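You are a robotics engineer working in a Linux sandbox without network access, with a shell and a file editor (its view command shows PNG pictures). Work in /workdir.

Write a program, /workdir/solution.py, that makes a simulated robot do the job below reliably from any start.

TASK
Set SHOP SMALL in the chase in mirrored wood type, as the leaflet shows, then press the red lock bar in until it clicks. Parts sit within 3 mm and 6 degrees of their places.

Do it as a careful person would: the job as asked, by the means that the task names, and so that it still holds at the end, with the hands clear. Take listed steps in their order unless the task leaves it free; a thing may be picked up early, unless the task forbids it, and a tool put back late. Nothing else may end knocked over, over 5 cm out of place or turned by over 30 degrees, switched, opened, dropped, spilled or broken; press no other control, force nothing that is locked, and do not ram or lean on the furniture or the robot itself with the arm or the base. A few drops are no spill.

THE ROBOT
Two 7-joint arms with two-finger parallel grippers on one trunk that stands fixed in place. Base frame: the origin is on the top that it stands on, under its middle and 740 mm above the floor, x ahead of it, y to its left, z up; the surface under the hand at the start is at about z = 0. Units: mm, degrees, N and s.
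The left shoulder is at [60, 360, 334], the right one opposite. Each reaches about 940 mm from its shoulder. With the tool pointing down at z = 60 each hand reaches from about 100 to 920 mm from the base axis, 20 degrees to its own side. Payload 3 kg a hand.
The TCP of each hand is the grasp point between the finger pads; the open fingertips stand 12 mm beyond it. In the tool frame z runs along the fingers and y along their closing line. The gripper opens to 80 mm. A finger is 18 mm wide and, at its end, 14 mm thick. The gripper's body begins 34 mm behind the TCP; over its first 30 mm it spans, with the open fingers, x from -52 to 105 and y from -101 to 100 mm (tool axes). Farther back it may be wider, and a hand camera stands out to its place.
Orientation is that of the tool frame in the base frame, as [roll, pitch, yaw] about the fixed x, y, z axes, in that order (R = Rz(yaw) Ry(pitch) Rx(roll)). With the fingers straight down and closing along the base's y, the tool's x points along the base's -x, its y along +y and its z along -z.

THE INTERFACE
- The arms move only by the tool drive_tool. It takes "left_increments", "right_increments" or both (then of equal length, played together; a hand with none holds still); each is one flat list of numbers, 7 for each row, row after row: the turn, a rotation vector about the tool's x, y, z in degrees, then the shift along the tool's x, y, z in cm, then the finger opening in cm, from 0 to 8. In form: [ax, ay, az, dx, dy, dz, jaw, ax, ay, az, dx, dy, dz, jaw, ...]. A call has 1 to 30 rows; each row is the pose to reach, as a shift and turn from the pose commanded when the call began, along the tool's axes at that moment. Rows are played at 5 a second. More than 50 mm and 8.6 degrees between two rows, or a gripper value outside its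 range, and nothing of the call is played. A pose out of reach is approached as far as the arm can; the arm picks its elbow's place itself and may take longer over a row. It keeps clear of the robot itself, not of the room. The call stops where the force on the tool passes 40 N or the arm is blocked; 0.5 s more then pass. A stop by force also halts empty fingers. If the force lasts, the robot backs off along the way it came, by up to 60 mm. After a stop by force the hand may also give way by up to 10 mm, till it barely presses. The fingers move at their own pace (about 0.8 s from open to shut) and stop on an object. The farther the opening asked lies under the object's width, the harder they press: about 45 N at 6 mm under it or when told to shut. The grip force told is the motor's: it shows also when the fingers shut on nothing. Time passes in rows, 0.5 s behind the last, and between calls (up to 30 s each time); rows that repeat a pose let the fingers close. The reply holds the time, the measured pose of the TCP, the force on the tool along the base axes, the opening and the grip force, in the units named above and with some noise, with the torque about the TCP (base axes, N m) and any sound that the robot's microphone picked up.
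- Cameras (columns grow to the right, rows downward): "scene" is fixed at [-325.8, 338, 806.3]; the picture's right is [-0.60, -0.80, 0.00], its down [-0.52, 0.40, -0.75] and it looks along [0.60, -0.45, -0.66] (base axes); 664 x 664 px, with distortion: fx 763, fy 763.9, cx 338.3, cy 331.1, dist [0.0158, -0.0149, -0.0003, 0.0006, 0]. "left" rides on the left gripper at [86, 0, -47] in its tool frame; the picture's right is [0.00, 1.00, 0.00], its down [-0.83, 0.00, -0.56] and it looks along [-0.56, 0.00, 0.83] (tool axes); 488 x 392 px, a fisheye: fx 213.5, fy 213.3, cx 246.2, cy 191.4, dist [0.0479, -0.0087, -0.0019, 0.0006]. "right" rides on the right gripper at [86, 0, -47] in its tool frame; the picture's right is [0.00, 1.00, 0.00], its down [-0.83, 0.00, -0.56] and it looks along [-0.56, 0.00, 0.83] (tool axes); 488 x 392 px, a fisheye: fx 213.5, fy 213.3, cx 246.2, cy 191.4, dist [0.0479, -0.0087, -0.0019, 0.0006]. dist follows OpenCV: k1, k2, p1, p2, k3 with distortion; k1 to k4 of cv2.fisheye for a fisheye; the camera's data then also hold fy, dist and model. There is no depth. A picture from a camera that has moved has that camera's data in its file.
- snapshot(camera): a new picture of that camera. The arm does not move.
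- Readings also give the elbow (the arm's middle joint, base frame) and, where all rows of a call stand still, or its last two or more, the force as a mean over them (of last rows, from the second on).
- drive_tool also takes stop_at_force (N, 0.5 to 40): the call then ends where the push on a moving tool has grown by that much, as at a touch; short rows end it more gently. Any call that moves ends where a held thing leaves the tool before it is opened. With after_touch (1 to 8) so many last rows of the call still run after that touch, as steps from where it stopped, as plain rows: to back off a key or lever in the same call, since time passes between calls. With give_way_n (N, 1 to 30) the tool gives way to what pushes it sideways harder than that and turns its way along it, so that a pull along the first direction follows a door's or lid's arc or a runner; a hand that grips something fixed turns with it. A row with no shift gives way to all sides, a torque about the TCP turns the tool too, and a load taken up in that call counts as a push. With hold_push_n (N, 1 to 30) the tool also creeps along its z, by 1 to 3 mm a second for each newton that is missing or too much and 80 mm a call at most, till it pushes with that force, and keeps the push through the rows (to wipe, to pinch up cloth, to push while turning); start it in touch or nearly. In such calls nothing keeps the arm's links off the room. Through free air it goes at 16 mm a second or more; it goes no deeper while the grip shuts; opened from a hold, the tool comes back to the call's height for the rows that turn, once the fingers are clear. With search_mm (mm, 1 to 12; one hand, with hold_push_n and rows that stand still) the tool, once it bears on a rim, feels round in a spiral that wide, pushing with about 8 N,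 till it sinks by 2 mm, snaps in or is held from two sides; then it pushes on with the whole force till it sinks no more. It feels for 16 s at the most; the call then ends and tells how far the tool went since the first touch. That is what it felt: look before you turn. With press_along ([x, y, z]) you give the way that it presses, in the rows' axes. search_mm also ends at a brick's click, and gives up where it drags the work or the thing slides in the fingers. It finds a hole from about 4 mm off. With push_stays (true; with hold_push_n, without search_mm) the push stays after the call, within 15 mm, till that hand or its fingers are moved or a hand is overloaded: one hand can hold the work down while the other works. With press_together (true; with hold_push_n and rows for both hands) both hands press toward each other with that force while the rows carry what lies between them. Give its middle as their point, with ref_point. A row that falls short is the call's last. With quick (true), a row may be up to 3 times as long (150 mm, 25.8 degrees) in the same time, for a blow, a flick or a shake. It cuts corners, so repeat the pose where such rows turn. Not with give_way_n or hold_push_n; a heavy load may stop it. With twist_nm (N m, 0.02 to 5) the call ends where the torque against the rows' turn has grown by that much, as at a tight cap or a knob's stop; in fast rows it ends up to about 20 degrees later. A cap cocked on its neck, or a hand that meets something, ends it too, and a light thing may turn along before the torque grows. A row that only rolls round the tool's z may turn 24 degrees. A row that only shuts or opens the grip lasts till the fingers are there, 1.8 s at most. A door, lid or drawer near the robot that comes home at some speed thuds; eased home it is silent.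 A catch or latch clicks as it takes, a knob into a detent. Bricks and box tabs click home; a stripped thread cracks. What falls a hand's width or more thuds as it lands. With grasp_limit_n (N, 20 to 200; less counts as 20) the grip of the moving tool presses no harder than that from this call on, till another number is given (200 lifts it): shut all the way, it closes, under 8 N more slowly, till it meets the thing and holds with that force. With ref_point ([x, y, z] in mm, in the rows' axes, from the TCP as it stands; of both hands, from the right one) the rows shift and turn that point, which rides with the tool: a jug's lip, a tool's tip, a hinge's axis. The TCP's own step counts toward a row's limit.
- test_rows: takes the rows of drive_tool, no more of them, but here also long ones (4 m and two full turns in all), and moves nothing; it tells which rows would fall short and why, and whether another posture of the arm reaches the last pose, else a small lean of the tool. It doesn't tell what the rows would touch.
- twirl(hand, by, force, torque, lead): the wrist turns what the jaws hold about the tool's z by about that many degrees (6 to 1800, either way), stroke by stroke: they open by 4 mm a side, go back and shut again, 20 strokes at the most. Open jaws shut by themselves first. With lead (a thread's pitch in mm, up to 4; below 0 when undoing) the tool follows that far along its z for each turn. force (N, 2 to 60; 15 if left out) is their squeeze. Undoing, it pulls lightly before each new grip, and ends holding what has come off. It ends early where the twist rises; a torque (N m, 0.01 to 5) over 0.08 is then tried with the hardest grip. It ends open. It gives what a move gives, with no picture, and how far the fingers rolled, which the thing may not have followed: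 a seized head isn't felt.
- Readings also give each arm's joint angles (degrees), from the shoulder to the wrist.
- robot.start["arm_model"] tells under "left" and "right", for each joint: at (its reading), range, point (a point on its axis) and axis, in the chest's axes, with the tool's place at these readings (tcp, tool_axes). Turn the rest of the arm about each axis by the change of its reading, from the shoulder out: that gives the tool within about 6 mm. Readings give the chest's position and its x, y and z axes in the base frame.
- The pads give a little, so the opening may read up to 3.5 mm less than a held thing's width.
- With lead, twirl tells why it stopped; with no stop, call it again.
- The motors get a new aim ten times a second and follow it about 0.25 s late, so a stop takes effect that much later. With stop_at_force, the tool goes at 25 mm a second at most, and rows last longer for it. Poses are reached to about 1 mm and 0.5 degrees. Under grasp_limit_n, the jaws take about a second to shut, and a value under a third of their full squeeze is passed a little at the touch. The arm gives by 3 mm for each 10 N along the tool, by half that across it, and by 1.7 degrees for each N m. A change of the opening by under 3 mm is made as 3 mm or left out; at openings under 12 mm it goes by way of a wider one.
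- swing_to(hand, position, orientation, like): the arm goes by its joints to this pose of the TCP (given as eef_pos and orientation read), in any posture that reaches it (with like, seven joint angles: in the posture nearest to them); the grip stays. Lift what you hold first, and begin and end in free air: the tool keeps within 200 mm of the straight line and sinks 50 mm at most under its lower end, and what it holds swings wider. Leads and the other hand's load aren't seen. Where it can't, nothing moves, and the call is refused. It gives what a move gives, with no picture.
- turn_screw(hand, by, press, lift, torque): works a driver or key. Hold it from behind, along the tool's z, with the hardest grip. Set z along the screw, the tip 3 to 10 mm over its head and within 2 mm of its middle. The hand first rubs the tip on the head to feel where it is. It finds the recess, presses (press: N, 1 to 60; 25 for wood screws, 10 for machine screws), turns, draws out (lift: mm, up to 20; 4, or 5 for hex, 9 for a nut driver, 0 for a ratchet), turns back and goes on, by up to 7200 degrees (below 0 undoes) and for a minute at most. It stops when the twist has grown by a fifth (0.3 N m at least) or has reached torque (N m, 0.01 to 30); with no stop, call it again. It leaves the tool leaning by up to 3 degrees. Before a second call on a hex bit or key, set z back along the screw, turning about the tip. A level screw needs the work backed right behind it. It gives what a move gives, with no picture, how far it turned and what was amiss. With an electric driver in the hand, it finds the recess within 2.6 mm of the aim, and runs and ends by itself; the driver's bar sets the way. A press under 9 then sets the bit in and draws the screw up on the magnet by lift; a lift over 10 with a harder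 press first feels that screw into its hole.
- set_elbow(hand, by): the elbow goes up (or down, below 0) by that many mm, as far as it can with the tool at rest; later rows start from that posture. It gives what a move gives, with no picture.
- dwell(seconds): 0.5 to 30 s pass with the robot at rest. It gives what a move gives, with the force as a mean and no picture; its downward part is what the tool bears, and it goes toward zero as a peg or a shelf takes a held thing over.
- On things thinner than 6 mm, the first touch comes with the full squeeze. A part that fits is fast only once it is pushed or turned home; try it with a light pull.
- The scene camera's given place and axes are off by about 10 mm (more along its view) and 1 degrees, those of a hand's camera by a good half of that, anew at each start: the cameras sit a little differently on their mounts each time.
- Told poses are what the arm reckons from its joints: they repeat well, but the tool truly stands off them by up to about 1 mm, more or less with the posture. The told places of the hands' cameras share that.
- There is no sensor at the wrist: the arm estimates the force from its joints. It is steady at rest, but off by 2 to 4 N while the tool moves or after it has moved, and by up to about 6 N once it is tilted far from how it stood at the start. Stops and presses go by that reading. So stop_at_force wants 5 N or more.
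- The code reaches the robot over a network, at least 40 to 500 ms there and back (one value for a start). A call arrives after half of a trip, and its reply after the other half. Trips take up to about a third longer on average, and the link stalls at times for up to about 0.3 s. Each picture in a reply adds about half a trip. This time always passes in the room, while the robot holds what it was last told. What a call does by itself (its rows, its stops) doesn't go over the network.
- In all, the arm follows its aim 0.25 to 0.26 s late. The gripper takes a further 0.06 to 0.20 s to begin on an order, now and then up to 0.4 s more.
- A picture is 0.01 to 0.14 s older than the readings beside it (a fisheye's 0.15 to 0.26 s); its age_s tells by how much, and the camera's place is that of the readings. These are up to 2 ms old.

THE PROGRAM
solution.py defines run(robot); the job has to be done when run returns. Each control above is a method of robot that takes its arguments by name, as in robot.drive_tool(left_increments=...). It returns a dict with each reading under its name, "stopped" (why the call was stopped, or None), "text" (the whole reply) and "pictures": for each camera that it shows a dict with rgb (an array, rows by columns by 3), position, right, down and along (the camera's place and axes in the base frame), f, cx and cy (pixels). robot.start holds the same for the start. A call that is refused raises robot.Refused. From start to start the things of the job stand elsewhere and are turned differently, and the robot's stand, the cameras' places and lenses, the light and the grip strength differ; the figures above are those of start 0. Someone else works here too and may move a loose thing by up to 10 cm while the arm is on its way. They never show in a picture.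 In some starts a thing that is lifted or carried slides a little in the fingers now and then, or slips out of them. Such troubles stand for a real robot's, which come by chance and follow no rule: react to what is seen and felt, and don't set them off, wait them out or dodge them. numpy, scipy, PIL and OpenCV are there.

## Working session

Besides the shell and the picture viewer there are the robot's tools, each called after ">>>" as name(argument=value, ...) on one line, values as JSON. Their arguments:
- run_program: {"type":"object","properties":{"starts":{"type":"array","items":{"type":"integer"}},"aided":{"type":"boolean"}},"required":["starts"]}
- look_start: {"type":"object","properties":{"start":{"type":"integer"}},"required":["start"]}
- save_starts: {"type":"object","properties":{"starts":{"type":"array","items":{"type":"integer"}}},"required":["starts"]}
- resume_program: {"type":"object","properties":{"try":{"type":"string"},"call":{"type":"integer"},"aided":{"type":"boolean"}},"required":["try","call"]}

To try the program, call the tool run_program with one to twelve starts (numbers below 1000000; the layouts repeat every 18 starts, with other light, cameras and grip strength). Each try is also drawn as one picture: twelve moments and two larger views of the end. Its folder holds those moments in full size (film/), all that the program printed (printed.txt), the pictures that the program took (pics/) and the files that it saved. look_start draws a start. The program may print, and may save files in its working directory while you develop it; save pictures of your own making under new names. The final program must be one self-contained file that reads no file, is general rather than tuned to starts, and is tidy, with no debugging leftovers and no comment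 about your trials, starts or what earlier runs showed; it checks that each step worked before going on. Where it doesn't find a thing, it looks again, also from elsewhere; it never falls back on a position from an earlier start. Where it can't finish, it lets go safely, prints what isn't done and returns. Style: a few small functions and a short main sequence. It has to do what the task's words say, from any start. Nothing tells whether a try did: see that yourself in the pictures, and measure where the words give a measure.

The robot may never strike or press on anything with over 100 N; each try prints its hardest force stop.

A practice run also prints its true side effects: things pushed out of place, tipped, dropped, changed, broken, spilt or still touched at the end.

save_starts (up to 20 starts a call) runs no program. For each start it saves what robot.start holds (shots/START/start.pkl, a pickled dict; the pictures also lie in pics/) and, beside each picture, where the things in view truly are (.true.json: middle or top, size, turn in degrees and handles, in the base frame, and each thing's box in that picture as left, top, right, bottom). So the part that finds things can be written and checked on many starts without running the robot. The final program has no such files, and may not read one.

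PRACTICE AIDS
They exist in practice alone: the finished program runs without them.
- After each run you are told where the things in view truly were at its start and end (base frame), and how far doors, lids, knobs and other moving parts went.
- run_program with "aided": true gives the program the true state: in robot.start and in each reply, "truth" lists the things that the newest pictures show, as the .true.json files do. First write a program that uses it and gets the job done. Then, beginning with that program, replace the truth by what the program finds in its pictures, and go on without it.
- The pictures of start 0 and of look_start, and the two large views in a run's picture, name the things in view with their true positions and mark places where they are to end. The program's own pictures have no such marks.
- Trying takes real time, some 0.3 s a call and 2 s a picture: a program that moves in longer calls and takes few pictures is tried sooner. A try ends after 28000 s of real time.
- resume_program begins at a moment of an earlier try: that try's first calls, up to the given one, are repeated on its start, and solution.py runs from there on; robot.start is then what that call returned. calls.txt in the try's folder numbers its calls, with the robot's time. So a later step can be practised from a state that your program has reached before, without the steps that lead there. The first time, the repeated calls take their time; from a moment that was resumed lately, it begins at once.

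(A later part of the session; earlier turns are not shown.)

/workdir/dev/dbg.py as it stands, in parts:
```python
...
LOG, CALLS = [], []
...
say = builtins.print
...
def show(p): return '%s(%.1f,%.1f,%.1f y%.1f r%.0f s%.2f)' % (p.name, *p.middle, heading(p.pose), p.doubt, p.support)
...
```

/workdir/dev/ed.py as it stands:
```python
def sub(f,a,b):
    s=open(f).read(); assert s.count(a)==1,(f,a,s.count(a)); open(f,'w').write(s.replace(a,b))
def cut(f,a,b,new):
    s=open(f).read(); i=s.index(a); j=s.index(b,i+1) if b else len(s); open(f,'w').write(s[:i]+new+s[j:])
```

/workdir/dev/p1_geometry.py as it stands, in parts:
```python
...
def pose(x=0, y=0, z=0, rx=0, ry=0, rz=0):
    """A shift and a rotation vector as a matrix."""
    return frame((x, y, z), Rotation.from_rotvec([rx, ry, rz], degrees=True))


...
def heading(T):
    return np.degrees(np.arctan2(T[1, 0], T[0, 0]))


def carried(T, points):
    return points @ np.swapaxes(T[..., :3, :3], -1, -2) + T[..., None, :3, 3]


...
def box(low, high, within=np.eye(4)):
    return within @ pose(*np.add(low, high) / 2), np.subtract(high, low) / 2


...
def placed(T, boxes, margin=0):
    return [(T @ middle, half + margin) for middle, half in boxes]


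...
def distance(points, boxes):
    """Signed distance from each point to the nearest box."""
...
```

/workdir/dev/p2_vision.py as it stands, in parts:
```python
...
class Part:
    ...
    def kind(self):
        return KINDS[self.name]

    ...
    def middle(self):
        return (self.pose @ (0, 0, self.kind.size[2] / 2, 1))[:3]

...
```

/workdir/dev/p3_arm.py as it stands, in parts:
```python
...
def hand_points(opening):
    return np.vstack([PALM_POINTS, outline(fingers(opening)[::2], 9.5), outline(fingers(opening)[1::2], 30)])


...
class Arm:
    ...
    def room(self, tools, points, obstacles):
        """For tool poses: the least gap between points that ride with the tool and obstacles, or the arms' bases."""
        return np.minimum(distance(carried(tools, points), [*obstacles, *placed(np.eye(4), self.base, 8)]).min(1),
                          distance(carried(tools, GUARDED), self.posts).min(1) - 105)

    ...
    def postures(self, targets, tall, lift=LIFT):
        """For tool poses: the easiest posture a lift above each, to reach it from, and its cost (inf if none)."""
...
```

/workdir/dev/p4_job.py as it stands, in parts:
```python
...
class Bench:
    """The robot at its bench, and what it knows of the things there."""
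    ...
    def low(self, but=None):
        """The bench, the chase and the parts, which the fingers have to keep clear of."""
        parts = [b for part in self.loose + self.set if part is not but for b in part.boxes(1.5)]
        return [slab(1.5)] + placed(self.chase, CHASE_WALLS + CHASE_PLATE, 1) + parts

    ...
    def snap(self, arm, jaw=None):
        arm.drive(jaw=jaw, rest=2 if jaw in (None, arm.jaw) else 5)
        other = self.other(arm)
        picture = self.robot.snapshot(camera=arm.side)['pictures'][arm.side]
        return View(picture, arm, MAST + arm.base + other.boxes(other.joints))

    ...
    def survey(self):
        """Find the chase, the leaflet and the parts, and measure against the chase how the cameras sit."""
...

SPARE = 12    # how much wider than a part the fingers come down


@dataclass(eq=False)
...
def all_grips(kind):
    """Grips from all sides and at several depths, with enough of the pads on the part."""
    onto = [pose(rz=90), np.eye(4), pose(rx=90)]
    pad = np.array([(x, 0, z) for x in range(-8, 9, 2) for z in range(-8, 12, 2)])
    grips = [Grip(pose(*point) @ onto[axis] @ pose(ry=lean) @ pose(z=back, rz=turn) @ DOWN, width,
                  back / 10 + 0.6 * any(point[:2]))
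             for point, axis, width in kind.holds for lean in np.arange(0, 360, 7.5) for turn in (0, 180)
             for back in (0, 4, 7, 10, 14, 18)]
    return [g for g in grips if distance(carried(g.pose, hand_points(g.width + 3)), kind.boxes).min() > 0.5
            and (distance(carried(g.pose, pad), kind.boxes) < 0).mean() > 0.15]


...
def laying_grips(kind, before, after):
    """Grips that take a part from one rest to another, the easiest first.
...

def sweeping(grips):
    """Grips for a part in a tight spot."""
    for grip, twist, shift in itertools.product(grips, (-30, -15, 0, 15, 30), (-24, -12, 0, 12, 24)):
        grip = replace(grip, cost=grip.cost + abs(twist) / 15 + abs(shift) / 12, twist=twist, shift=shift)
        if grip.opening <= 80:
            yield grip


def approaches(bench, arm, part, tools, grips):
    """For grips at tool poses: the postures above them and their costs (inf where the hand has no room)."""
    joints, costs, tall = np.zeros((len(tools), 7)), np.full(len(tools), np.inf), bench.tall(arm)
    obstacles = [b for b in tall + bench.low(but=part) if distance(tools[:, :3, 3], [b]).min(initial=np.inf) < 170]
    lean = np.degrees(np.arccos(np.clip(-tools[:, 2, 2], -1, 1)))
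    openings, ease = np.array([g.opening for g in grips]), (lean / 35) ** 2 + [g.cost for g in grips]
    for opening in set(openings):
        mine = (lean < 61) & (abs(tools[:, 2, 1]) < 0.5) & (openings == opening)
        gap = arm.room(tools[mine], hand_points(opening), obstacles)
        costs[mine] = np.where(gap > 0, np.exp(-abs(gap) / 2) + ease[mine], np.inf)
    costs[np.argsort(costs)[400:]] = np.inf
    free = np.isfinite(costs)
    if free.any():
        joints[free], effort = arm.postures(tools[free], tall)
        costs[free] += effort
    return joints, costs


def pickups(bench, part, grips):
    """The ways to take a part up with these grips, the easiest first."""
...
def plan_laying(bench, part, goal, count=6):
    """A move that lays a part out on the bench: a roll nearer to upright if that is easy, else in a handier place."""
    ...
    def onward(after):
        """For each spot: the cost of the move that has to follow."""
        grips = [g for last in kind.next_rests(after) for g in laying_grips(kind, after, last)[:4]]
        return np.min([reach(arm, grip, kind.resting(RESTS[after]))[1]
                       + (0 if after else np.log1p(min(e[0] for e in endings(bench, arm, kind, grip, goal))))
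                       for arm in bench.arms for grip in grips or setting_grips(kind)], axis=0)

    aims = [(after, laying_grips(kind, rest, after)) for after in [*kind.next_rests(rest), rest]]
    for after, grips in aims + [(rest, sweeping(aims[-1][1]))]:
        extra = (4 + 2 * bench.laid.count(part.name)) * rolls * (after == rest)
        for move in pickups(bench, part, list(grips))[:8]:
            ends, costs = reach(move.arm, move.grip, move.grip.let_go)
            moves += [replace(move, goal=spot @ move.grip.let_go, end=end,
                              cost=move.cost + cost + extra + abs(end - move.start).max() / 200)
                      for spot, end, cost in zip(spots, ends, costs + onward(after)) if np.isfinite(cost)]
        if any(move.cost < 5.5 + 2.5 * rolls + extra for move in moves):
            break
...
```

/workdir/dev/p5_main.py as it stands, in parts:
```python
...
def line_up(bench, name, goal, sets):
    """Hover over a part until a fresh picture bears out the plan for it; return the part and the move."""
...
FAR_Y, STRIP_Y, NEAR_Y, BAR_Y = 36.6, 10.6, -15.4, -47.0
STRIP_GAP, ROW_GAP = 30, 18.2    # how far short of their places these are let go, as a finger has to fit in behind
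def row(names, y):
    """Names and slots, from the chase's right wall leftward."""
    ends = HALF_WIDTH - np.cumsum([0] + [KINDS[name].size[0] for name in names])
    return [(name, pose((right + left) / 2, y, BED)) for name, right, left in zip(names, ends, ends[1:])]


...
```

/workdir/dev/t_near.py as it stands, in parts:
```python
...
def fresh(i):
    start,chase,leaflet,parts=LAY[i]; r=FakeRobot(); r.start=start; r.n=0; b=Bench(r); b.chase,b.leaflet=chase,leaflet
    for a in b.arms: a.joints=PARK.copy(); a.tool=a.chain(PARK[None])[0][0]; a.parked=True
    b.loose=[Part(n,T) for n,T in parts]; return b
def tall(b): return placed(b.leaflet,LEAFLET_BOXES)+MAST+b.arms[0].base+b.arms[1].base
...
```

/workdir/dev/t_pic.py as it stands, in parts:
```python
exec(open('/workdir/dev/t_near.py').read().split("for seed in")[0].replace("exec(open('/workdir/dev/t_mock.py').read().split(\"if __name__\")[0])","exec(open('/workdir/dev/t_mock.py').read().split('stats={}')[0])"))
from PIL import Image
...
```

View /tmp/m100.png

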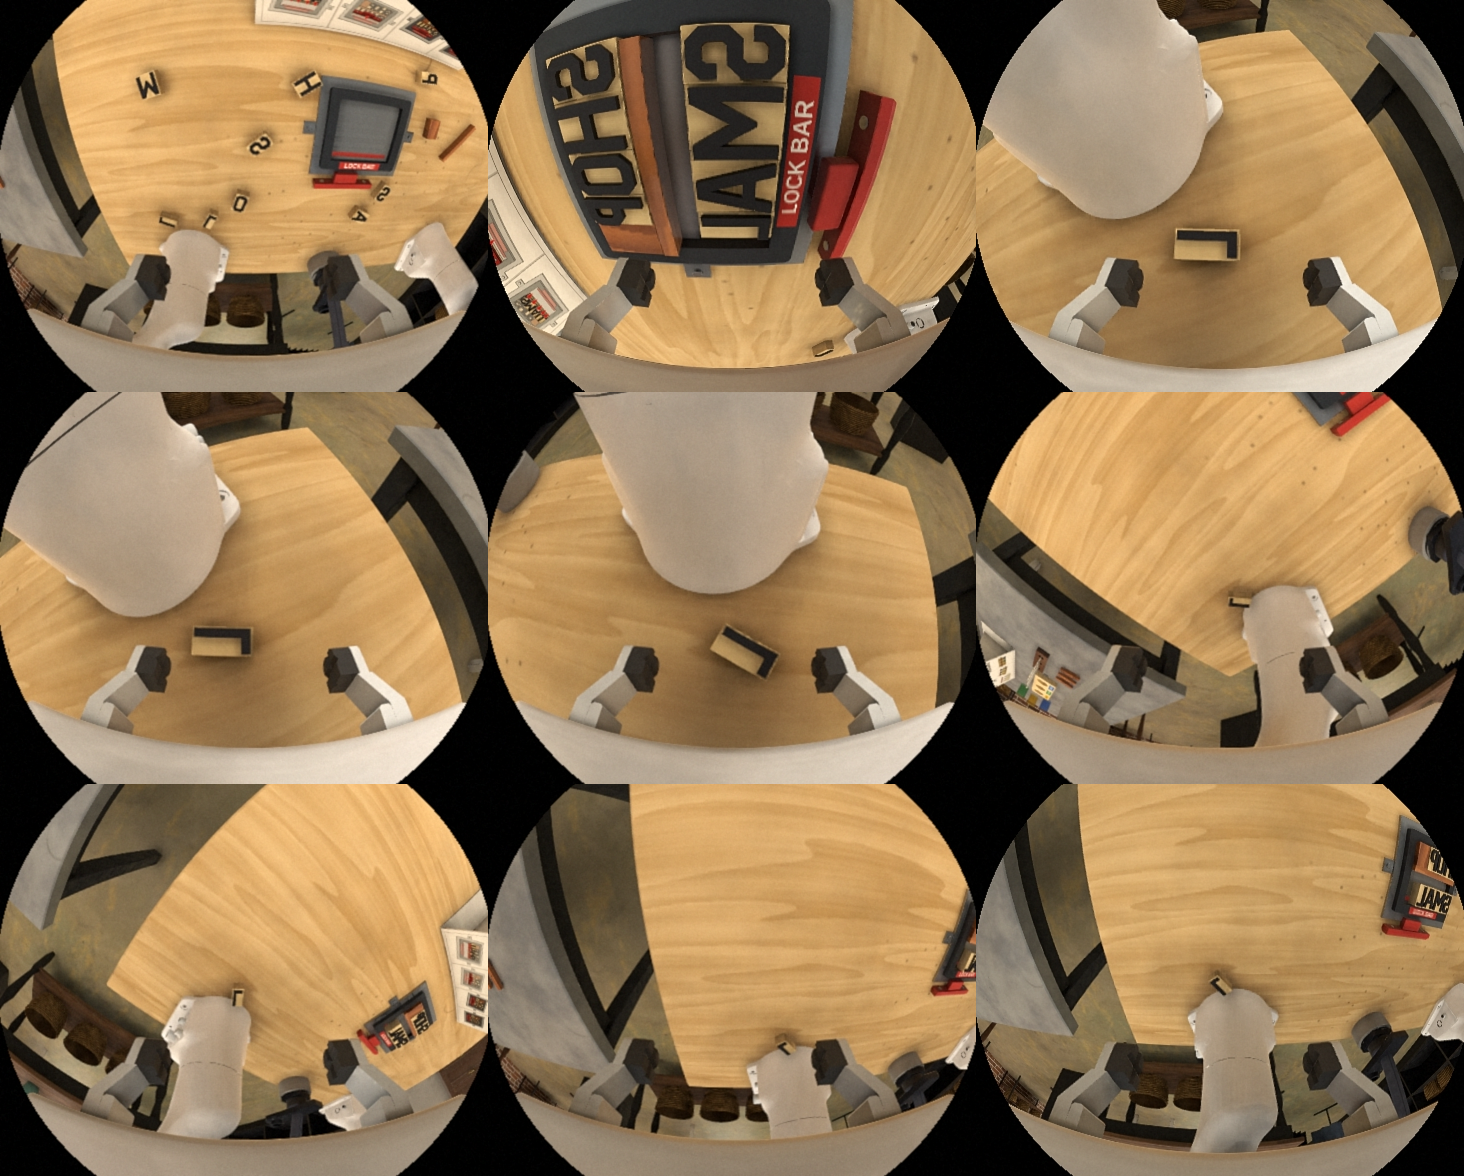

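```bash
cd /workdir/dev; cat dbg.py; cat x_job.py; cat mk.sh; ls; ls ../runs | grep -E "start(10|28|46|64|82|100)$"
```

```text
# ---- debugging wrapper
import pickle, time, traceback, builtins
np.set_printoptions(suppress=True, precision=1, linewidth=170)
LOG, CALLS = [], []
_dbg = open('dbg.txt', 'w')
say = builtins.print
def print(*a):
    say(*a, file=_dbg, flush=True)
class Spy:
    def __init__(self, robot):
        self._r = robot; self.start = robot.start; self.Refused = robot.Refused; self.n = 0; self.last = robot.start
    def __getattr__(self, k):
        f = getattr(self._r, k)
        def g(**kw):
            self.n += 1
            try: r = f(**kw)
            except self.Refused as x:
                self.n -= 1
                print('   #%d REFUSED' % self.n, k, x); raise
            if k == 'snapshot':
                self.truth = r.get('truth'); return r
            self.last = r
            CALLS.append((self.n, k, kw, {a: b for a, b in r.items() if a not in ('text', 'truth', 'pictures')}))
            stopped = r.get('stopped') or ''
            if (stopped and 'as was asked' not in stopped) or r.get('heard'): print('   #%d t=%.0f' % (self.n, r['t']), k, stopped[:90], r.get('heard'))
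            return r
        return g
_View = View.__init__
def _vinit(self, picture, arm, blinds):
    _View(self, picture, arm, blinds)
    LOG.append(dict(picture=picture, side=arm.side, tool=arm.tool, width=arm.width, blinds=blinds, mount=arm.mount, n=arm.robot.n, truth=arm.robot.truth))
    self.index = len(LOG) - 1
View.__init__ = _vinit
def show(p): return '%s(%.1f,%.1f,%.1f y%.1f r%.0f s%.2f)' % (p.name, *p.middle, heading(p.pose), p.doubt, p.support)
_take = take
def take(bench, part, move):
    print('#%d take' % bench.robot.n, show(part), move.arm.side, '%.1f' % move.cost, 'lean %.0f' % np.degrees(np.arccos(-(part.pose @ move.grip.pose)[2, 2].clip(-1, 1))), move.grip.twist, move.grip.shift, 'SET' if move.sets else 'LAY %d>%d %s' % (rest_of(part.pose), rest_of(move.goal), move.goal[:3, 3]), 'w%d' % move.grip.width)
    return _take(bench, part, move)
_search = Bench.search
def search(self, name, place):
    first = len(LOG); known = [(p.name, p.pose) for p in self.loose + self.set]
    part, views = _search(self, name, place)
    true = [(t['centre'], t['yaw'], t['tilt']) for v in LOG[first:first + 1] for t in v['truth'] or [] if (t['name'][-1].upper() == name or t['name'].endswith(' ' + name)) and norm(np.subtract(t['centre'][:2], place[:2])) < 200]
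    print('#%d search' % self.robot.n, name, place, len(views), 'views from', first, part and show(part) + ' rest %d' % rest_of(part.pose), 'true', true)
    SEARCHES.append(dict(name=name, spot=place, views=list(range(first, len(LOG))), known=known))
    return part, views
Bench.search = search
SEARCHES = []
def run(robot):
    robot = Spy(robot)
    bench = Bench(robot)
    try:
        job(bench); say('DONE')
    except Exception as e:
        print(traceback.format_exc()); say('FAILED', repr(e))
    for arm in bench.arms: let_go(arm)
    say('cpu %.0f' % time.process_time(), 'searches', len(SEARCHES))
    pickle.dump(SEARCHES, open('drops.pkl', 'wb'))
    pickle.dump(dict(log=LOG, calls=CALLS, chase=bench.chase, leaflet=bench.leaflet, mounts={a.side: a.mount for a in bench.arms}, start={k: v for k, v in robot.start.items() if k != 'pictures'}), open('log.pkl', 'wb'))
#!/bin/bash
cd /workdir/dev; cat "$@" > ../solution.py; python -m py_compile ../solution.py && echo built
bak1
bak2
base.png
base.py
dbg.py
e1.py
e2.py
e3.py
e4.py
e5.py
e6.py
e7.py
e8.py
ed.py
final.py
final_v1.py
final_v2.py
final_v3.py
fitchase.py
glyphs.py
kin0.py
lib.py
m83.png
m87.png
mk.sh
mock.sh
old_p4.py
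old_p5.py
p1_geometry.py
p2_vision.py
p3_arm.py
p4_job.py
p5_main.py
par.sh
sum.sh
t_87.py
t_87b.py
t_a.py
t_acc.py
t_b.py
t_bar.py
t_bar2.py
t_bar3.py
t_block.py
t_brown.py
t_c.py
t_cal.py
t_calls.py
t_cams.py
t_close.py
t_d.py
t_drops.py
t_e.py
t_f.py
t_g.py
t_glyph.py
t_guard.py
t_held.py
t_held2.py
t_high.py
t_mc.py
t_mock.py
t_near.py
t_pic.py
t_plan.py
t_rand.py
t_reg.py
t_s.py
t_s2.py
t_set.py
t_vis.py
t_why.py
unused.py
vis0.py
x_87.py
x_bar.py
x_drag.py
x_drop.py
x_job.py
x_press.py
x_probe.py
x_survey.py
x_swing.py
020_start10
024_start10
025_start10
028_start10
029_start10
030_start28
034_start46
035_start46
035_start64
038_start82
041_start100
```

```bash
cd /workdir/dev; for r in $(ls ../runs | grep -E "start(10|28|46|64)$"); do echo == $r; grep -nE "SETBACK|lean|twist" ../runs/$r/dbg.txt 2>/dev/null | grep -E " L |SETBACK" | cut -c1-220 | tail -8; done; cat t_near.py; cat t_mock.py | head -120
```

```text
== 020_start10
== 024_start10
59:SETBACK the right hand fell short 262
61:SETBACK the right hand fell short 266
== 025_start10
== 028_start10
== 029_start10
== 030_start28
44:SETBACK the S slipped out 222
58:SETBACK the M slipped out 404
== 034_start46
71:SETBACK the L slipped out 334
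== 035_start46
73:SETBACK the L slipped out 320
== 035_start64
exec(open('/workdir/dev/t_mock.py').read().split("if __name__")[0])
# a part slips right where it was picked up: any rest, within ~25 mm; only the tight places
if not os.path.exists('/tmp/layouts.pkl'):
    A=[layout(s) for s in range(18)]
    pickle.dump([(b.robot.start,b.chase,b.leaflet,[(p.name,p.pose) for p in b.loose]) for b in A],open('/tmp/layouts.pkl','wb'))
LAY=pickle.load(open('/tmp/layouts.pkl','rb'))
def fresh(i):
    start,chase,leaflet,parts=LAY[i]; r=FakeRobot(); r.start=start; r.n=0; b=Bench(r); b.chase,b.leaflet=chase,leaflet
    for a in b.arms: a.joints=PARK.copy(); a.tool=a.chain(PARK[None])[0][0]; a.parked=True
    b.loose=[Part(n,T) for n,T in parts]; return b
def tall(b): return placed(b.leaflet,LEAFLET_BOXES)+MAST+b.arms[0].base+b.arms[1].base
TIGHT=[(i,j) for i in range(18) for b in [fresh(i)] for j,p in enumerate(b.loose) if distance(p.middle[None],tall(b))[0]<75]
SLOT=dict(row([*'SHOP','block'],FAR_Y)+[('strip',pose(0,STRIP_Y-STRIP_GAP,BED))]+row('SMALL',NEAR_Y-ROW_GAP)[1:]+[('bar',pose(0,BAR_Y,BED))])
for seed in map(int,sys.argv[1:]):
    rng=np.random.default_rng(seed); i,j=TIGHT[seed%len(TIGHT)]; b=fresh(i); p=b.loose.pop(j); out=[]; stats.update(deg=0,n=0); TRUTH.clear()
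    rest=int(rng.choice({'black':[0,1,2,1,2,1,2,3,4,5],'brown':[0,1,3] if p.name=='block' else [0,3],'red':[0,3,4,3,4]}[p.kind.colour]))
    obst=tall(b)+placed(b.chase,CHASE_WALLS+CHASE_PLATE)+[x for q in b.loose for x in q.boxes()]; dense=outline(p.kind.boxes,4)
    while True:
        T=pose(*p.middle[:2]+rng.normal(0,15,2),.01,rz=rng.uniform(0,360))@p.kind.resting(RESTS[rest])
        if distance(carried(T,dense),obst).min()>0: break
    q=Part(p.name,T)
    for o in b.loose:
        if o.name==q.name: o.name={'S':'O','L':'P'}[o.name]
    b.loose.append(q); t=time.time()
    def search(self,name,place):
        if not TRUTH: raise Setback('NO GRIP')
        self.loose.append(TRUTH.pop())
    Bench.search=search
    try: fill(b,[(q.name,SLOT[q.name])])
    except Setback as e: out.append('FAILED '+str(e))
    builtins.print(seed,'of',len(TIGHT),'lay',i,q.name,'rest',rest,q.middle.round(),'gap %.0f'%distance(carried(T,dense),tall(b)).min(),' '.join(out),'%.0fs'%(time.time()-t),flush=True)
exec(open('/workdir/dev/lib.py').read())
exec(open('/workdir/dev/p5_main.py').read())
import traceback,builtins
RUNS={0:'017_start0',**{s:f'019_start{s}' for s in (1,3,4,5,6)},**{s:f'020_start{s}' for s in (2,7,8,9,10,11,12,13,14,15,16,17)}}
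def layout(s):
    b,V,d=load(RUNS[s]); things=[]
    for v in V[:10]:
        for t in v.truth or []:
            if all(norm(np.subtract(t['centre'],u['centre']))>12 for u in things): things.append(t)
    b=Bench(b.robot); b.chase,b.leaflet=d['chase'],d['leaflet']; b.loose=true_parts(things)
    for a in b.arms: a.joints=PARK.copy(); a.tool=a.chain(PARK[None])[0][0]; a.parked=True
    return b
stats={}
def drive(self,poses=(),jaw=None,step=25,rest=0,**o):
    self.jaw=self.jaw if jaw is None else jaw; self.width=self.jaw if self.jaw else getattr(self,'held',0)
    for T in poses:
        j,ok=self.solve(T[None],self.joints[None],40); self.joints=j[0]; self.tool=T
        if not ok[0]: out.append('!unreached')
    return {'stopped':None,self.side+'_contact_force':[0,0,0]}
def swing(self,j,stride):
    if stride==25:
        h=self.chain(np.linspace(self.joints,j,8))[0][:,2,3].max()
        if h>130: out.append('^%d'%h)
    stats['deg']+=abs(j-self.joints).max(); stats['n']+=1; self.joints=j.copy(); self.tool=self.chain(j[None])[0][0]; self.parked=False
Arm.drive,Arm.swing=drive,swing
_r=Arm.route
def route(self,start,goal,points,tall,low):
    t=time.time()
    try: r=_r(self,start,goal,points,tall,low)
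    except Setback:
        builtins.print(self.side,self.joints,self.tool[:3,3],goal,self.chain(goal[None])[0][0,:3,3],self.clearance(np.array([self.joints,goal]),points,tall,low)); raise
    if time.time()-t>12: builtins.print('slow route %.0f'%(time.time()-t),self.joints,*r)
    return r
Arm.route=route
Bench.snap=lambda self,arm,jaw=None:(arm.drive(jaw=jaw),None)[1]
Bench.notice=lambda self,v:None
Bench.survey=lambda self:None
in_hand=lambda part,view,held:held
locate_chase=lambda b,v,bl=():b.chase
astray=lambda *a:False
TRUTH=[]
def search(self,name,place):
    p=TRUTH.pop() if TRUTH else None
    if p: self.loose.append(p); p.doubt=0
    return p,[]
Bench.search=search
_lay=lay
def lay(b,p,m,h):
    q=Part(p.name,Part(p.name,m.goal).flat)
    if q.tumbled: TRUTH.append(q)
    _lay(b,p,m,h)
_press=press_bar
def press_bar(b):
    b.arms[0].clicked=True; return _press(b)
_take=take
def take(b,p,m):
    m.arm.held=m.grip.width; out.append('%s%s%s%.0f'%(p.name[:2],m.arm.side[0],'' if m.sets else '*%d>%d:'%(rest_of(p.pose),rest_of(m.goal)),m.cost)+('(%d,%d)'%(m.grip.twist,m.grip.shift))*bool(m.grip.twist or m.grip.shift)); _take(b,p,m)
show=lambda p:'%s(%.0f,%.0f y%.0f)'%(p.name,*p.middle[:2],heading(p.pose))
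def print(*a):
    if isinstance(a[0],str) and a[0]=='SETBACK': out.append('[%s]'%a[1])
if __name__=='__main__':
  for s in map(int,sys.argv[1:]) if sys.argv[1:] else range(18):
    out=[]; stats.update(deg=0,n=0); b=layout(s); b.robot.n=0; t=time.time(); n=len(b.loose)
    try: job(b)
    except Setback as e: out.append('FAILED '+str(e)+' '+' '.join(show(p)[:18] for p in b.loose if p.name in str(e).split()))
    builtins.print(s,n,' '.join(out),'| %d swings %.0f deg %.0fs'%(stats['n'],stats['deg'],time.time()-t),flush=True)
```

```bash
cd /workdir/dev; for r in 020_start10 024_start10 025_start10 028_start10 029_start10 030_start28 034_start46 035_start46 035_start64; do echo == $r; grep -E "take L|SETBACK|search L|held L" ../runs/$r/dbg.txt | cut -c1-230 | tail -9; done; python t_calls.py 035_start46 312 324; cat t_calls.py
```

```text
== 020_start10
== 024_start10
#261 take L(177.1,299.9,11.5 y60.1 r290 s0.83) right 2.0 lean 23 0 0 LAY [351.  239.5   0. ]
SETBACK the right hand fell short 262
SETBACK the right hand fell short 266
== 025_start10
== 028_start10
#272 take L(176.0,300.5,11.5 y60.9 r268 s1.00) right 2.3 lean 22 0 0 LAY 0>0 [350.7 239.4   0. ] w20
held L [-0. -0. -0. -0. -0.  0.] 0.00
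#287 take L(350.7,240.2,11.5 y0.3 r167 s1.00) right -1.7 lean 0 0 0 SET w42
held L [ 1.8  0.2 -0.8  0.  -3.9 -0.2] 0.80
== 029_start10
#288 take L(175.9,300.7,11.5 y60.8 r270 s1.00) right 2.3 lean 22 0 0 LAY 0>0 [350.7 239.4   0. ] w20
held L [-0. -0. -0.  0. -0. -0.] 0.00
#303 take L(351.0,239.6,11.5 y-0.3 r167 s1.00) right -1.7 lean 0 0 0 SET w42
held L [ 0.8  0.2 -0.5  0.  -2.1  0. ] 0.82
#333 take L(171.8,398.7,11.5 y157.4 r150 s0.98) left 10.7 lean 52 15 0 LAY 0>0 [350.7 239.4   0. ] w42
held L [ 1.3 -0.3  3.3  0.  -0.4 -0.1] 0.72
#354 take L(363.2,228.8,11.5 y135.8 r166 s1.00) right -1.4 lean 0 0 0 SET w42
held L [ 1.2  0.1 -0.8  0.  -1.7 -0.2] 0.86
== 030_start28
SETBACK the M slipped out 404
#467 take L(176.6,300.9,11.5 y59.9 r270 s0.98) right 2.3 lean 23 0 0 LAY 0>0 [350.1 270.1   0. ] w20
held L [-0. -0. -0. -0. -0. -0.] 0.00
#482 take L(350.7,271.6,11.5 y0.4 r192 s0.93) right -1.7 lean 0 0 0 SET w42
held L [-1.4  0.1  0.4  0.  -0.4 -0.2] 0.81
#510 take L(171.5,399.1,11.5 y157.5 r145 s1.00) left 10.8 lean 52 15 0 LAY 0>0 [350.1 270.1   0. ] w42
held L [-1.  -0.4  0.2  0.1 -0.5 -0.6] 0.59
#528 take L(354.9,271.1,11.5 y176.1 r184 s0.98) right -1.7 lean 0 0 0 SET w42
held L [ 1.6  0.   0.1  0.  -2.8 -0.2] 0.85
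== 034_start46
#391 search L [188.5 394.9  10. ] 3 views from 63 L(188.5,394.9,10.0 y89.9 r0 s0.89) rest 1 true [([189.0, 394.0, 10.0], -94.0, 90)]
#403 search L [188.5 394.9  10. ] 3 views from 66 L(188.4,394.8,10.0 y89.8 r0 s0.89) rest 1 true [([189.0, 394.0, 10.0], -94.0, 90)]
#415 search L [188.4 394.8  10. ] 3 views from 69 L(188.3,394.8,10.0 y90.2 r0 s0.89) rest 1 true [([189.0, 394.0, 10.0], -94.0, 90)]
#427 search L [188.3 394.8  10. ] 3 views from 72 L(188.2,394.8,10.0 y89.8 r0 s0.88) rest 1 true [([189.0, 394.0, 10.0], -94.0, 90)]
#439 search L [188.2 394.8  10. ] 3 views from 75 L(188.2,394.7,10.0 y89.7 r0 s0.90) rest 1 true [([189.0, 394.0, 10.0], -94.0, 90)]
#451 search L [188.2 394.7  10. ] 3 views from 78 L(188.5,394.8,10.0 y90.0 r0 s0.89) rest 1 true [([189.0, 394.0, 10.0], -94.0, 90)]
#463 search L [188.5 394.8  10. ] 3 views from 81 L(188.7,394.9,10.0 y90.2 r0 s0.88) rest 1 true [([189.0, 394.0, 10.0], -94.0, 90)]
#475 search L [188.7 394.9  10. ] 3 views from 84 L(188.5,394.8,10.0 y90.1 r0 s0.90) rest 1 true [([189.0, 394.0, 10.0], -94.0, 90)]
#487 search L [188.5 394.8  10. ] 3 views from 87 L(188.5,394.8,10.0 y89.7 r0 s0.87) rest 1 true [([189.0, 394.0, 10.0], -94.0, 90)]
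== 035_start46
#286 take L(349.0,269.8,11.5 y-1.4 r217 s0.91) right -1.7 lean 0 0 0 SET w42
held L [ 0.5  0.2  0.6  0.  -0.5 -0. ] 0.92
#316 take L(171.3,399.1,11.5 y157.6 r150 s1.00) left 10.4 lean 52 15 0 LAY 0>0 [349.3 270.4   0. ] w42
SETBACK the L slipped out 320
#331 search L [184.3 393.3  99.7] 2 views from 49 None true [([190.0, 384.0, 12.0], -169.0, 0)]
#335 take L(189.4,383.5,11.5 y-169.3 r151 s1.00) left 5.3 lean 45 0 0 LAY 0>0 [349.3 270.4   0. ] w42
held L [ 0.6 -0.1 -0.   0.   0.   0. ] 0.80
#353 take L(349.1,269.9,11.5 y179.6 r179 s1.00) right -1.7 lean 0 0 0 SET w42
held L [-0.4  0.2  0.5  0.1 -0.2 -0.4] 0.88
== 035_start64
#272 take L(178.0,298.6,11.5 y60.0 r334 s0.88) right 2.2 lean 15 0 0 LAY 0>0 [350.2 270.4   0. ] w20
held L [-0.7  0.6  0.1 -0.   0.  -0.1] 0.57
#286 take L(351.0,272.3,11.5 y0.1 r172 s1.00) right -1.7 lean 0 0 0 SET w42
held L [-1.5  0.5  0.3 -0.  -0.3 -0. ] 0.95
#316 take L(171.8,399.7,11.5 y157.5 r222 s0.78) left 10.4 lean 53 15 0 LAY 0>0 [350.2 270.4   0. ] w42
held L [-3.7  0.4  3.   0.  -0.  -0.4] 0.59
#334 take L(359.3,271.0,11.5 y-179.8 r192 s1.00) right -1.7 lean 0 0 0 SET w42
held L [-0.5  0.4  0.6 -0.  -0.4  0.2] 0.71
312 drive l 591.7 [195.3, 396.5, 67.7] [-179.6, -51.5, 158.5] w 80.2 F [-0.3, -0.7, -1.1]  
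314 swing l 599.1 [184.3, 392.7, 62.2] [179.7, -52.6, 173.0] w 80.2 F [-0.4, -1.1, -1.3]  
315 drive l 600.1 [184.4, 392.7, 62.2] [179.7, -52.6, 173.0] w 80.2 F [-0.4, -1.1, -1.3]  
317 drive l 601.8 [184.7, 393.3, 53.0] [-179.9, -52.1, 172.7] w 61.9 F [-0.4, -0.3, -1.1]  
318 drive l 605.1 [184.4, 394.6, 22.5] [-179.7, -52.5, 172.5] w 61.9 F [-0.2, -1.3, -1.0]  
319 drive l 607.0 [184.3, 394.6, 22.5] [-179.7, -52.5, 172.4] w 40.7 F [-0.2, -1.3, -1.0]  
320 drive l 608.5 [184.6, 393.6, 62.2] [-180.0, -52.5, 172.5] w 21.3 F [-1.1, -0.9, -0.7] stopped in row 4 (left hand): the held thing left the tool; the commanded pose is now the measured o 
321 drive l 610.0 [184.6, 393.6, 62.1] [179.9, -52.6, 172.6] w 0.0 F [-1.1, -0.9, -0.6]  
322 drive l 611.4 [184.3, 393.3, 99.7] [179.9, -52.5, 172.6] w 0.0 F [-0.6, -1.7, -1.5]  
323 swing l 614.8 [271.4, 377.6, 235.5] [-156.1, -12.6, 64.6] w 0.0 F [0.5, 0.5, -0.6]  
324 swing l 617.5 [283.6, 294.6, 269.9] [-180.0, 0.1, -45.1] w 0.0 F [1.8, 0.0, 0.4]  
import pickle,sys,glob
d=pickle.load(open(f'/workdir/runs/{sys.argv[1]}/log.pkl','rb'))
for n,k,kw,r in d['calls']:
    if int(sys.argv[2])<=n<=int(sys.argv[3]):
        s=kw.get('hand') or ('left' if 'left_increments' in kw else 'right')
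        print(n,k[:5],s[0],r['t'],r[s+'_eef_pos'],r[s+'_orientation'],'w',r[s+'_grip_width'],'F',r[s+'_contact_force'],(r.get('stopped') or '')[:100],r.get('heard') or '')grep: ../runs/025_start10/dbg.txt: No such file or directory
```

```bash
cd /workdir/dev; cat > t_l10.py <<'E'
exec(open('/workdir/dev/t_near.py').read().split("for seed in")[0].replace("exec(open('/workdir/dev/t_mock.py').read().split(\"if __name__\")[0])","exec(open('/workdir/dev/t_mock.py').read().split('stats={}')[0])"))
P=builtins.print
np.set_printoptions(suppress=True,precision=1,linewidth=170)
b=fresh(10)
p=[q for q in b.loose if q.name=='L' and q.middle[1]>380][0]; b.loose=[q for q in b.loose if q is p or q.name=='bar']
P(p.middle,heading(p.pose))
pad = np.array([(x, 0, z) for x in range(-8, 9, 2) for z in range(-8, 12, 2)])
def overlaps(g):
    tool=inv(p.pose)@g.tool(p.pose)
    return [(distance(carried(tool@pose(y=s*(g.width/2-1)-g.shift),pad),[box((-10,-21,0),(10,21,20))])<0).mean() for s in (1,-1)]
G=laying_grips(p.kind,0,0)
P(len(G))
M=pickups(b,p,list(G))+pickups(b,p,list(sweeping(G)))
for m in M[:40]:
    T=m.grip.tool(p.pose); P(m.arm.side,'%.1f'%m.cost,'w',m.grip.width,'tw',m.grip.twist,m.grip.shift,T[:3,3],'lean %.0f'%np.degrees(np.arccos(-T[2,2])),'from %.0f'%np.degrees(np.arctan2(-T[1,2],-T[0,2])),'camup',T[2,0]>0,np.array(overlaps(m.grip))*100)
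# geometry only
tall_=b.tall(b.arms[0]); obs=[x for x in tall_+b.low(but=p) if distance(p.middle[None],[x])[0]<170]
S=list(sweeping(G)); res=[]
for g in S:
    T=g.tool(p.pose)
    if T[2,2]>-0.48 or abs(T[2,1])>0.5: continue
    gap=b.arms[0].room(T[None],hand_points(g.opening),obs)[0]
    if gap>-3: res.append((min(overlaps(g)),gap,g,T))
res.sort(key=lambda r:-r[0])
for o,gap,g,T in res[:30]:
    c=[a.postures(T[None],b.tall(a))[1][0] for a in b.arms]
    P('%.2f gap %.1f'%(o,gap),'w',g.width,'tw',g.twist,g.shift,T[:3,3],'lean %.0f'%np.degrees(np.arccos(-T[2,2])),'from %.0f'%np.degrees(np.arctan2(-T[1,2],-T[0,2])),'camup',T[2,0]>0,np.array(c))
E
python t_l10.py
```

```text
[172.  399.   11.5] 158.0
496
right 7.7 w 42 tw 0 12 [189.7 404.8  22.5] lean 53 from -22 camup True [11.1 11.1]
left 8.1 w 42 tw 0 12 [189.7 404.8  22.5] lean 53 from -22 camup True [11.1 11.1]
left 8.9 w 42 tw 30 0 [185.2 393.7  22.5] lean 53 from 8 camup True [34.4  0. ]
left 9.0 w 20 tw -15 -12 [186.9 405.   22.5] lean 53 from 53 camup True [22.2 32.2]
left 10.0 w 20 tw -30 -12 [184.7 402.8  22.5] lean 53 from 38 camup True [18.9 31.1]
left 11.2 w 20 tw 0 -12 [192.8 418.5  21.4] lean 45 from 68 camup True [13.3 13.3]
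left 11.5 w 20 tw -15 -12 [191.3 415.8  21.4] lean 45 from 53 camup True [ 0.  22.2]
left 11.9 w 20 tw 0 -24 [204.  414.   21.4] lean 45 from 68 camup True [13.3 13.3]
0.31 gap -1.7 w 42 tw 0 12 [182.3 407.8  22.5] lean 53 from -22 camup True [inf inf]
0.30 gap -2.3 w 20 tw 0 -24 [202.9 411.4  18.6] lean 45 from 68 camup True [inf inf]
0.30 gap -2.6 w 20 tw 0 -12 [191.8 415.9  18.6] lean 45 from 68 camup True [inf inf]
0.22 gap 1.1 w 20 tw -15 -12 [186.9 405.   22.5] lean 53 from 53 camup True [ 2. inf]
0.22 gap -2.5 w 20 tw -15 0 [177.3 412.2  22.5] lean 53 from 53 camup True [inf inf]
0.19 gap 1.1 w 20 tw -30 -12 [184.7 402.8  22.5] lean 53 from 38 camup True [ 2. inf]
0.19 gap -0.9 w 20 tw -30 0 [177.3 412.2  22.5] lean 53 from 38 camup True [inf inf]
0.19 gap -2.1 w 20 tw -30 12 [170.  421.7  22.5] lean 53 from 38 camup True [inf inf]
0.13 gap 0.5 w 20 tw 0 -24 [204.  414.   21.4] lean 45 from 68 camup True [5.1 inf]
0.13 gap 0.3 w 20 tw 0 -12 [192.8 418.5  21.4] lean 45 from 68 camup True [5.3 inf]
0.13 gap -2.9 w 20 tw 0 0 [181.7 423.   21.4] lean 45 from 68 camup True [inf inf]
0.11 gap -1.1 w 42 tw 0 0 [185.2 393.7  22.5] lean 53 from -22 camup True [inf inf]
0.11 gap 1.1 w 42 tw 0 12 [189.7 404.8  22.5] lean 53 from -22 camup True [2.1 1.6]
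0.00 gap 1.5 w 20 tw -30 -12 [173.2 429.8  23.6] lean 30 from 38 camup False [inf inf]
0.00 gap 1.5 w 20 tw -30 0 [180.6 420.3  23.6] lean 30 from 38 camup False [inf inf]
0.00 gap 1.5 w 20 tw -30 12 [188.  410.9  23.6] lean 30 from 38 camup False [inf inf]
0.00 gap -2.1 w 20 tw -15 -12 [190.2 413.2  18.6] lean 45 from 53 camup True [inf inf]
0.00 gap -2.7 w 20 tw -30 -12 [189.1 413.6  21.4] lean 45 from 38 camup True [inf inf]
0.00 gap 0.3 w 20 tw -15 -12 [191.3 415.8  21.4] lean 45 from 53 camup True [4.6 inf]
0.00 gap -0.8 w 42 tw 15 0 [185.2 393.7  22.5] lean 53 from -7 camup True [inf inf]
0.00 gap 1.1 w 42 tw 30 0 [185.2 393.7  22.5] lean 53 from 8 camup True [1.9 inf]
```

```bash
cd /workdir/dev; cat ed.py; mkdir -p bak3; cp p*.py bak3/; cat mock.sh par.sh; cat final.py; ls /tmp/*.txt /tmp/mock* 2>/dev/null | head -20
```

```text
def sub(f,a,b):
    s=open(f).read(); assert s.count(a)==1,(f,a,s.count(a)); open(f,'w').write(s.replace(a,b))
def cut(f,a,b,new):
    s=open(f).read(); i=s.index(a); j=s.index(b,i+1) if b else len(s); open(f,'w').write(s[:i]+new+s[j:])
#!/bin/bash
cd /workdir/dev; export OMP_NUM_THREADS=1 OPENBLAS_NUM_THREADS=1
a=("$@"); [ ${#a[@]} = 0 ] && a=($(seq 0 17)); h=$(( (${#a[@]}+1)/2 ))
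python t_mock.py "${a[@]:0:$h}" > /tmp/m1 2>&1 &
: > /tmp/m2; [ ${#a[@]} -gt 1 ] && python t_mock.py "${a[@]:$h}" > /tmp/m2 2>&1; wait; cat /tmp/m1 /tmp/m2
#!/bin/bash
cd /workdir/dev; export OMP_NUM_THREADS=1 OPENBLAS_NUM_THREADS=1
f=$1; shift; a=("$@"); h=$(( (${#a[@]}+1)/2 ))
python $f "${a[@]:0:$h}" > /tmp/m1 2>&1 &
: > /tmp/m2; [ ${#a[@]} -gt 1 ] && python $f "${a[@]:$h}" > /tmp/m2 2>&1; wait; cat /tmp/m1 /tmp/m2
import re,py_compile
s=''.join(open(f'/workdir/dev/{f}.py').read() for f in ('p1_geometry','p2_vision','p3_arm','p4_job','p5_main'))
s=''.join(l for l in s.splitlines(True) if not l.rstrip().endswith('# DEBUG'))
for a,b in [("except Setback as setback:","except Setback:"),
            ("        reply = arm.drive([place @ pose(x, y, z, rz=turn)","        arm.drive([place @ pose(x, y, z, rz=turn)"),
            ("                reply = arm.drive([home], step=2, rest=1)","                arm.drive([home], step=2, rest=1)"),
            ("    T, support = fits[int(fits[1][1] > fits[0][1] + 0.08)]\n    return inv(view.tool) @ T","    return inv(view.tool) @ fits[int(fits[1][1] > fits[0][1] + 0.08)][0]")]:
    assert a in s,a; s=s.replace(a,b)
s=re.sub(r'\n+(# -{20,})',r'\n\n\n\1',s)
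open('/workdir/solution.py','w').write(s.rstrip()+'\n'); py_compile.compile('/workdir/solution.py',doraise=True); print(s.count('\n'),'lines')
/tmp/a.txt
/tmp/c.txt
/tmp/mock.out
```

```bash
cd /workdir/runs; grep -hE "take .* lean [0-9]+ " */dbg.txt | awk '{for(i=1;i<=NF;i++) if($i=="lean"){ if($(i+2)!=0||$(i+3)!=0) print}}' | cut -c1-150 | sort -k3 | uniq | head -60
```

```text
#316 take L(171.3,399.1,11.5 y157.6 r150 s1.00) left 10.4 lean 52 15 0 LAY 0>0 [349.3 270.4   0. ] w42
#510 take L(171.5,399.1,11.5 y157.5 r145 s1.00) left 10.8 lean 52 15 0 LAY 0>0 [350.1 270.1   0. ] w42
#330 take L(171.6,399.4,11.5 y157.9 r151 s1.00) left 8.8 lean 52 15 0 LAY 0>0 [349.5 270.4   0. ] w42
#333 take L(171.8,398.7,11.5 y157.4 r150 s0.98) left 10.7 lean 52 15 0 LAY 0>0 [350.7 239.4   0. ] w42
#316 take L(171.8,399.7,11.5 y157.5 r222 s0.78) left 10.4 lean 53 15 0 LAY 0>0 [350.2 270.4   0. ] w42
#310 take L(188.7,367.0,11.5 y-23.5 r145 s1.00) right 6.1 lean 45 15 0 LAY 0>0 [300.1 160.3   0. ] w42
#369 take L(188.8,367.1,11.5 y-23.6 r166 s0.96) right 6.1 lean 45 15 0 LAY 0>0 [239.9 130.1   0. ] w42
#371 take L(189.0,367.9,11.5 y-23.6 r156 s1.00) right 6.1 lean 45 0 12 LAY 0>0 [240.7 129.8   0. ] w42
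#592 take L(19.9,191.7,11.5 y-129.9 r202 s0.94) right 4.4 lean 8 0 -12 LAY 0>0 [ 353. -325.    0.] w42
#548 take L(20.1,191.3,11.5 y-130.0 r181 s0.98) right 4.6 lean 8 30 0 LAY 0>0 [ 354.4 -324.5    0. ] w42
#699 take L(27.4,182.7,11.5 y-130.0 r146 s0.98) right 4.6 lean 15 -15 0 LAY 0>0 [ 353. -325.    0.] w20
#645 take L(27.7,182.9,11.5 y-129.4 r177 s0.96) right 4.3 lean 8 30 0 LAY 0>0 [ 353. -325.    0.] w42
#894 take L(298.9,-55.4,17.2 y-73.1 r0 s0.88) right 2.5 lean 4 15 0 LAY 0>0 [240.4 170.2   0. ] w42
#437 take M(24.0,-95.2,11.5 y35.5 r241 s0.94) left 3.2 lean 23 -15 0 LAY 0>0 [ 353. -325.    0.] w35
#469 take M(24.0,-95.4,11.6 y35.5 r247 s0.93) left 2.8 lean 23 -15 0 LAY 0>0 [ 352.9 -325.1    0. ] w35
#459 take M(24.2,-96.1,11.6 y35.5 r264 s0.92) left 3.2 lean 23 -15 0 LAY 0>0 [ 416.1 -347.7    0. ] w35
#384 take M(25.1,-95.9,11.5 y35.7 r245 s0.90) left 3.1 lean 23 -15 0 LAY 0>0 [ 354.4 -324.5    0. ] w35
#240 take M(456.3,33.6,11.6 y-104.8 r235 s0.78) left 2.1 lean 15 0 -12 LAY [379.3 260.6   0. ]
#197 take S(102.5,232.2,11.5 y30.7 r338 s0.74) right 2.7 lean 23 0 12 LAY [330.3 280.3   0. ]
#291 take S(134.6,280.9,11.5 y151.1 r0 s0.93) left 23.4 lean 52 -30 0 LAY 5>5 [270.8 150.4  23. ] w42
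#264 take S(134.8,281.1,11.5 y150.9 r0 s0.96) right 20.3 lean 52 -30 0 LAY 5>5 [210.7  90.5  23. ] w42
#234 take S(134.9,281.1,11.5 y150.7 r0 s0.96) left 19.5 lean 52 -30 0 LAY 5>5 [270.8 150.4  23. ] w42
#321 take S(135.0,281.3,11.5 y151.1 r0 s0.95) right 24.2 lean 52 -30 0 LAY 5>5 [210.7  90.5  23. ] w42
#456 take S(138.4,280.5,11.5 y-30.8 r0 s0.93) right 18.0 lean 52 -15 0 LAY 5>5 [210.7  90.5  23. ] w42
#234 take S(85.6,73.1,11.5 y98.6 r337 s0.71) right 3.4 lean 23 30 0 LAY [330.7 129.7   0. ]
#54 take S(86.8,72.7,11.5 y97.6 r432 s0.62) right 2.7 lean 23 15 0 LAY 0>0 [330.1 159.9   0. ] w24
#53 take S(87.8,71.9,11.5 y98.7 r337 s0.77) right 2.5 lean 23 15 0 LAY 0>0 [330.6 159.6   0. ] w24
#53 take S(88.2,71.8,11.5 y98.1 r277 s0.86) right 3.3 lean 23 -30 0 LAY [330.8 159.7   0. ]
#54 take S(89.6,72.4,11.5 y99.6 r319 s0.80) right 2.4 lean 15 15 0 LAY 0>0 [240.4 190.4   0. ] w24
#190 take strip(431.8,-143.3,9.1 y88.3 r217 s0.83) left 2.2 lean 8 0 -12 LAY 0>0 [359.9 190.    0. ] w10
#190 take strip(432.2,-141.9,9.1 y88.6 r163 s0.89) left 2.1 lean 0 0 -12 LAY 0>0 [359.8 190.8   0. ] w10
#190 take strip(432.6,-142.8,9.1 y88.5 r131 s0.98) left 2.0 lean 0 0 -12 LAY 0>0 [360.4 189.8   0. ] w10
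#222 take strip(432.7,-142.0,9.1 y88.4 r325 s0.50) left 1.5 lean 8 0 -12 LAY [360.8 189.9   0. ]
#183 take strip(97.4,-85.9,9.1 y29.5 r256 s0.68) left 1.9 lean 7 -15 0 LAY [360.8 279.4   0. ]
```

```bash
cd /workdir/dev; python - <<'E'
from ed import *
f='p4_job.py'
sub(f,"""SPARE = 12    # how much wider than a part the fingers come down
""","""SPARE = 12    # how much wider than a part the fingers come down
PAD = np.array([(x, 0, z) for x in range(-8, 9, 2) for z in range(-8, 12, 2)])    # points on a finger's pad
""")
sub(f,"""    pad = np.array([(x, 0, z) for x in range(-8, 9, 2) for z in range(-8, 12, 2)])
""","")
sub(f,"carried(g.pose, pad)","carried(g.pose, PAD)")
cut(f,"def sweeping(grips):","def approaches(",'''def sweeping(grips, kind, T):
    """Grips for a part in a tight spot. Both pads have to meet it, or the shutting jaws would wedge it away."""
    for grip, twist in itertools.product(grips, (-30, -15, 0, 15, 30)):
        pads = np.array([PAD + (0, side * (grip.width / 2 - 1), 0) for side in (-1, 1)])
        share = (distance(carried(replace(grip, twist=twist).tool(T), pads), placed(T, kind.boxes)) < 0).mean(1).min()
        for shift in (-24, -12, 0, 12, 24) if share > 0.12 else ():
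            cost = grip.cost + abs(twist) / 15 + abs(shift) / 12 + max(0, 0.6 / share - 1.5)
            wide = replace(grip, cost=cost, twist=twist, shift=shift)
            if wide.opening <= 80:
                yield wide


''')
sub(f,"sweeping(aims[-1][1]))]","sweeping(aims[-1][1], kind, part.pose))]")
E
sed -i 's/sweeping(G)/sweeping(G,p.kind,p.pose)/' t_l10.py
cat >> t_l10.py <<'E'
for dx,dy,dr in [(0,0,0),(-.7,.1,-.4),(-.2,.7,-.5),(-1.5,0,0),(-2,-1,-2),(1,1,2),(-3,0,1)]:
    q=Part('L',pose(dx,dy)@p.pose@pose(rz=dr)); b.loose=[q]+b.loose[:0]; t=time.time()
    m=plan_laying(b,q,b.chase@row('SMALL',NEAR_Y-ROW_GAP)[-1][1])
    if m is None: P(dx,dy,dr,None); continue
    T=m.grip.tool(q.pose); P(dx,dy,dr,m.arm.side,'%.1f'%m.cost,'w',m.grip.width,'tw',m.grip.twist,m.grip.shift,T[:3,3],'lean %.0f'%np.degrees(np.arccos(-T[2,2])),'%.0fs'%(time.time()-t))
E
python t_l10.py | grep -v gap
```

```text
[172.  399.   11.5] 158.0
496
right 9.4 w 42 tw 0 12 [189.7 404.8  22.5] lean 53 from -22 camup True [11.1 11.1]
left 9.4 w 20 tw -15 -12 [186.9 405.   22.5] lean 53 from 53 camup True [22.2 32.2]
left 9.8 w 42 tw 0 12 [189.7 404.8  22.5] lean 53 from -22 camup True [11.1 11.1]
left 10.9 w 20 tw -30 -12 [184.7 402.8  22.5] lean 53 from 38 camup True [18.9 31.1]
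left 12.9 w 20 tw 0 -12 [192.8 418.5  21.4] lean 45 from 68 camup True [13.3 13.3]
left 13.6 w 20 tw 0 -24 [204.  414.   21.4] lean 45 from 68 camup True [13.3 13.3]
0 0 0 right 12.8 w 42 tw 0 12 [189.7 404.8  22.5] lean 53 5s
-0.7 0.1 -0.4 left 12.8 w 20 tw -15 -12 [186.3 405.   22.5] lean 53 5s
-0.2 0.7 -0.5 left 12.7 w 20 tw -15 -12 [186.8 405.6  22.5] lean 53 5s
-1.5 0 0 right 12.9 w 42 tw 0 12 [188.2 404.8  22.5] lean 53 5s
-2 -1 -2 left 13.0 w 20 tw -15 -12 [185.1 403.5  22.5] lean 53 5s
1 1 2 right 10.6 w 42 tw 0 0 [186.4 395.1  22.5] lean 53 6s
-3 0 1 right 13.0 w 42 tw 0 12 [186.6 405.1  22.5] lean 53 4s
```

```bash
cd /workdir/dev; cat > x_l10.py <<'E'
ONLY = 20
_pickups = pickups
def pickups(bench, part, grips):
    return _pickups(bench, part, [g for g in grips if part.middle[0] > 178 or g.width == ONLY])
def find(self, name, further):
    return max([p for p in self.loose if p.name == name], key=lambda p: p.middle[1])
Bench.find = find
def job(bench):
    bench.survey()
    slot = row('L', FAR_Y)[0][1]
    part, move = line_up(bench, 'L', bench.chase @ slot, True)
    say(show(part), move.arm.side, move.grip.width, move.grip.twist, move.grip.shift)
    _n = bench.robot.n
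    shift(bench, part, move, slot)
    say([round(c[3][move.arm.side + '_grip_width'], 1) for c in CALLS if c[0] > _n][:8])
    bench.snap(move.arm, 80)
    say([(t['centre'], t['yaw'], t['tilt']) for t in bench.robot.truth if t['name'][-1] in 'lL'], move.goal[:3, 3], heading(move.goal))
E
./mk.sh p1_geometry.py p2_vision.py p3_arm.py p4_job.py p5_main.py dbg.py x_l10.py
```

```text
built
```

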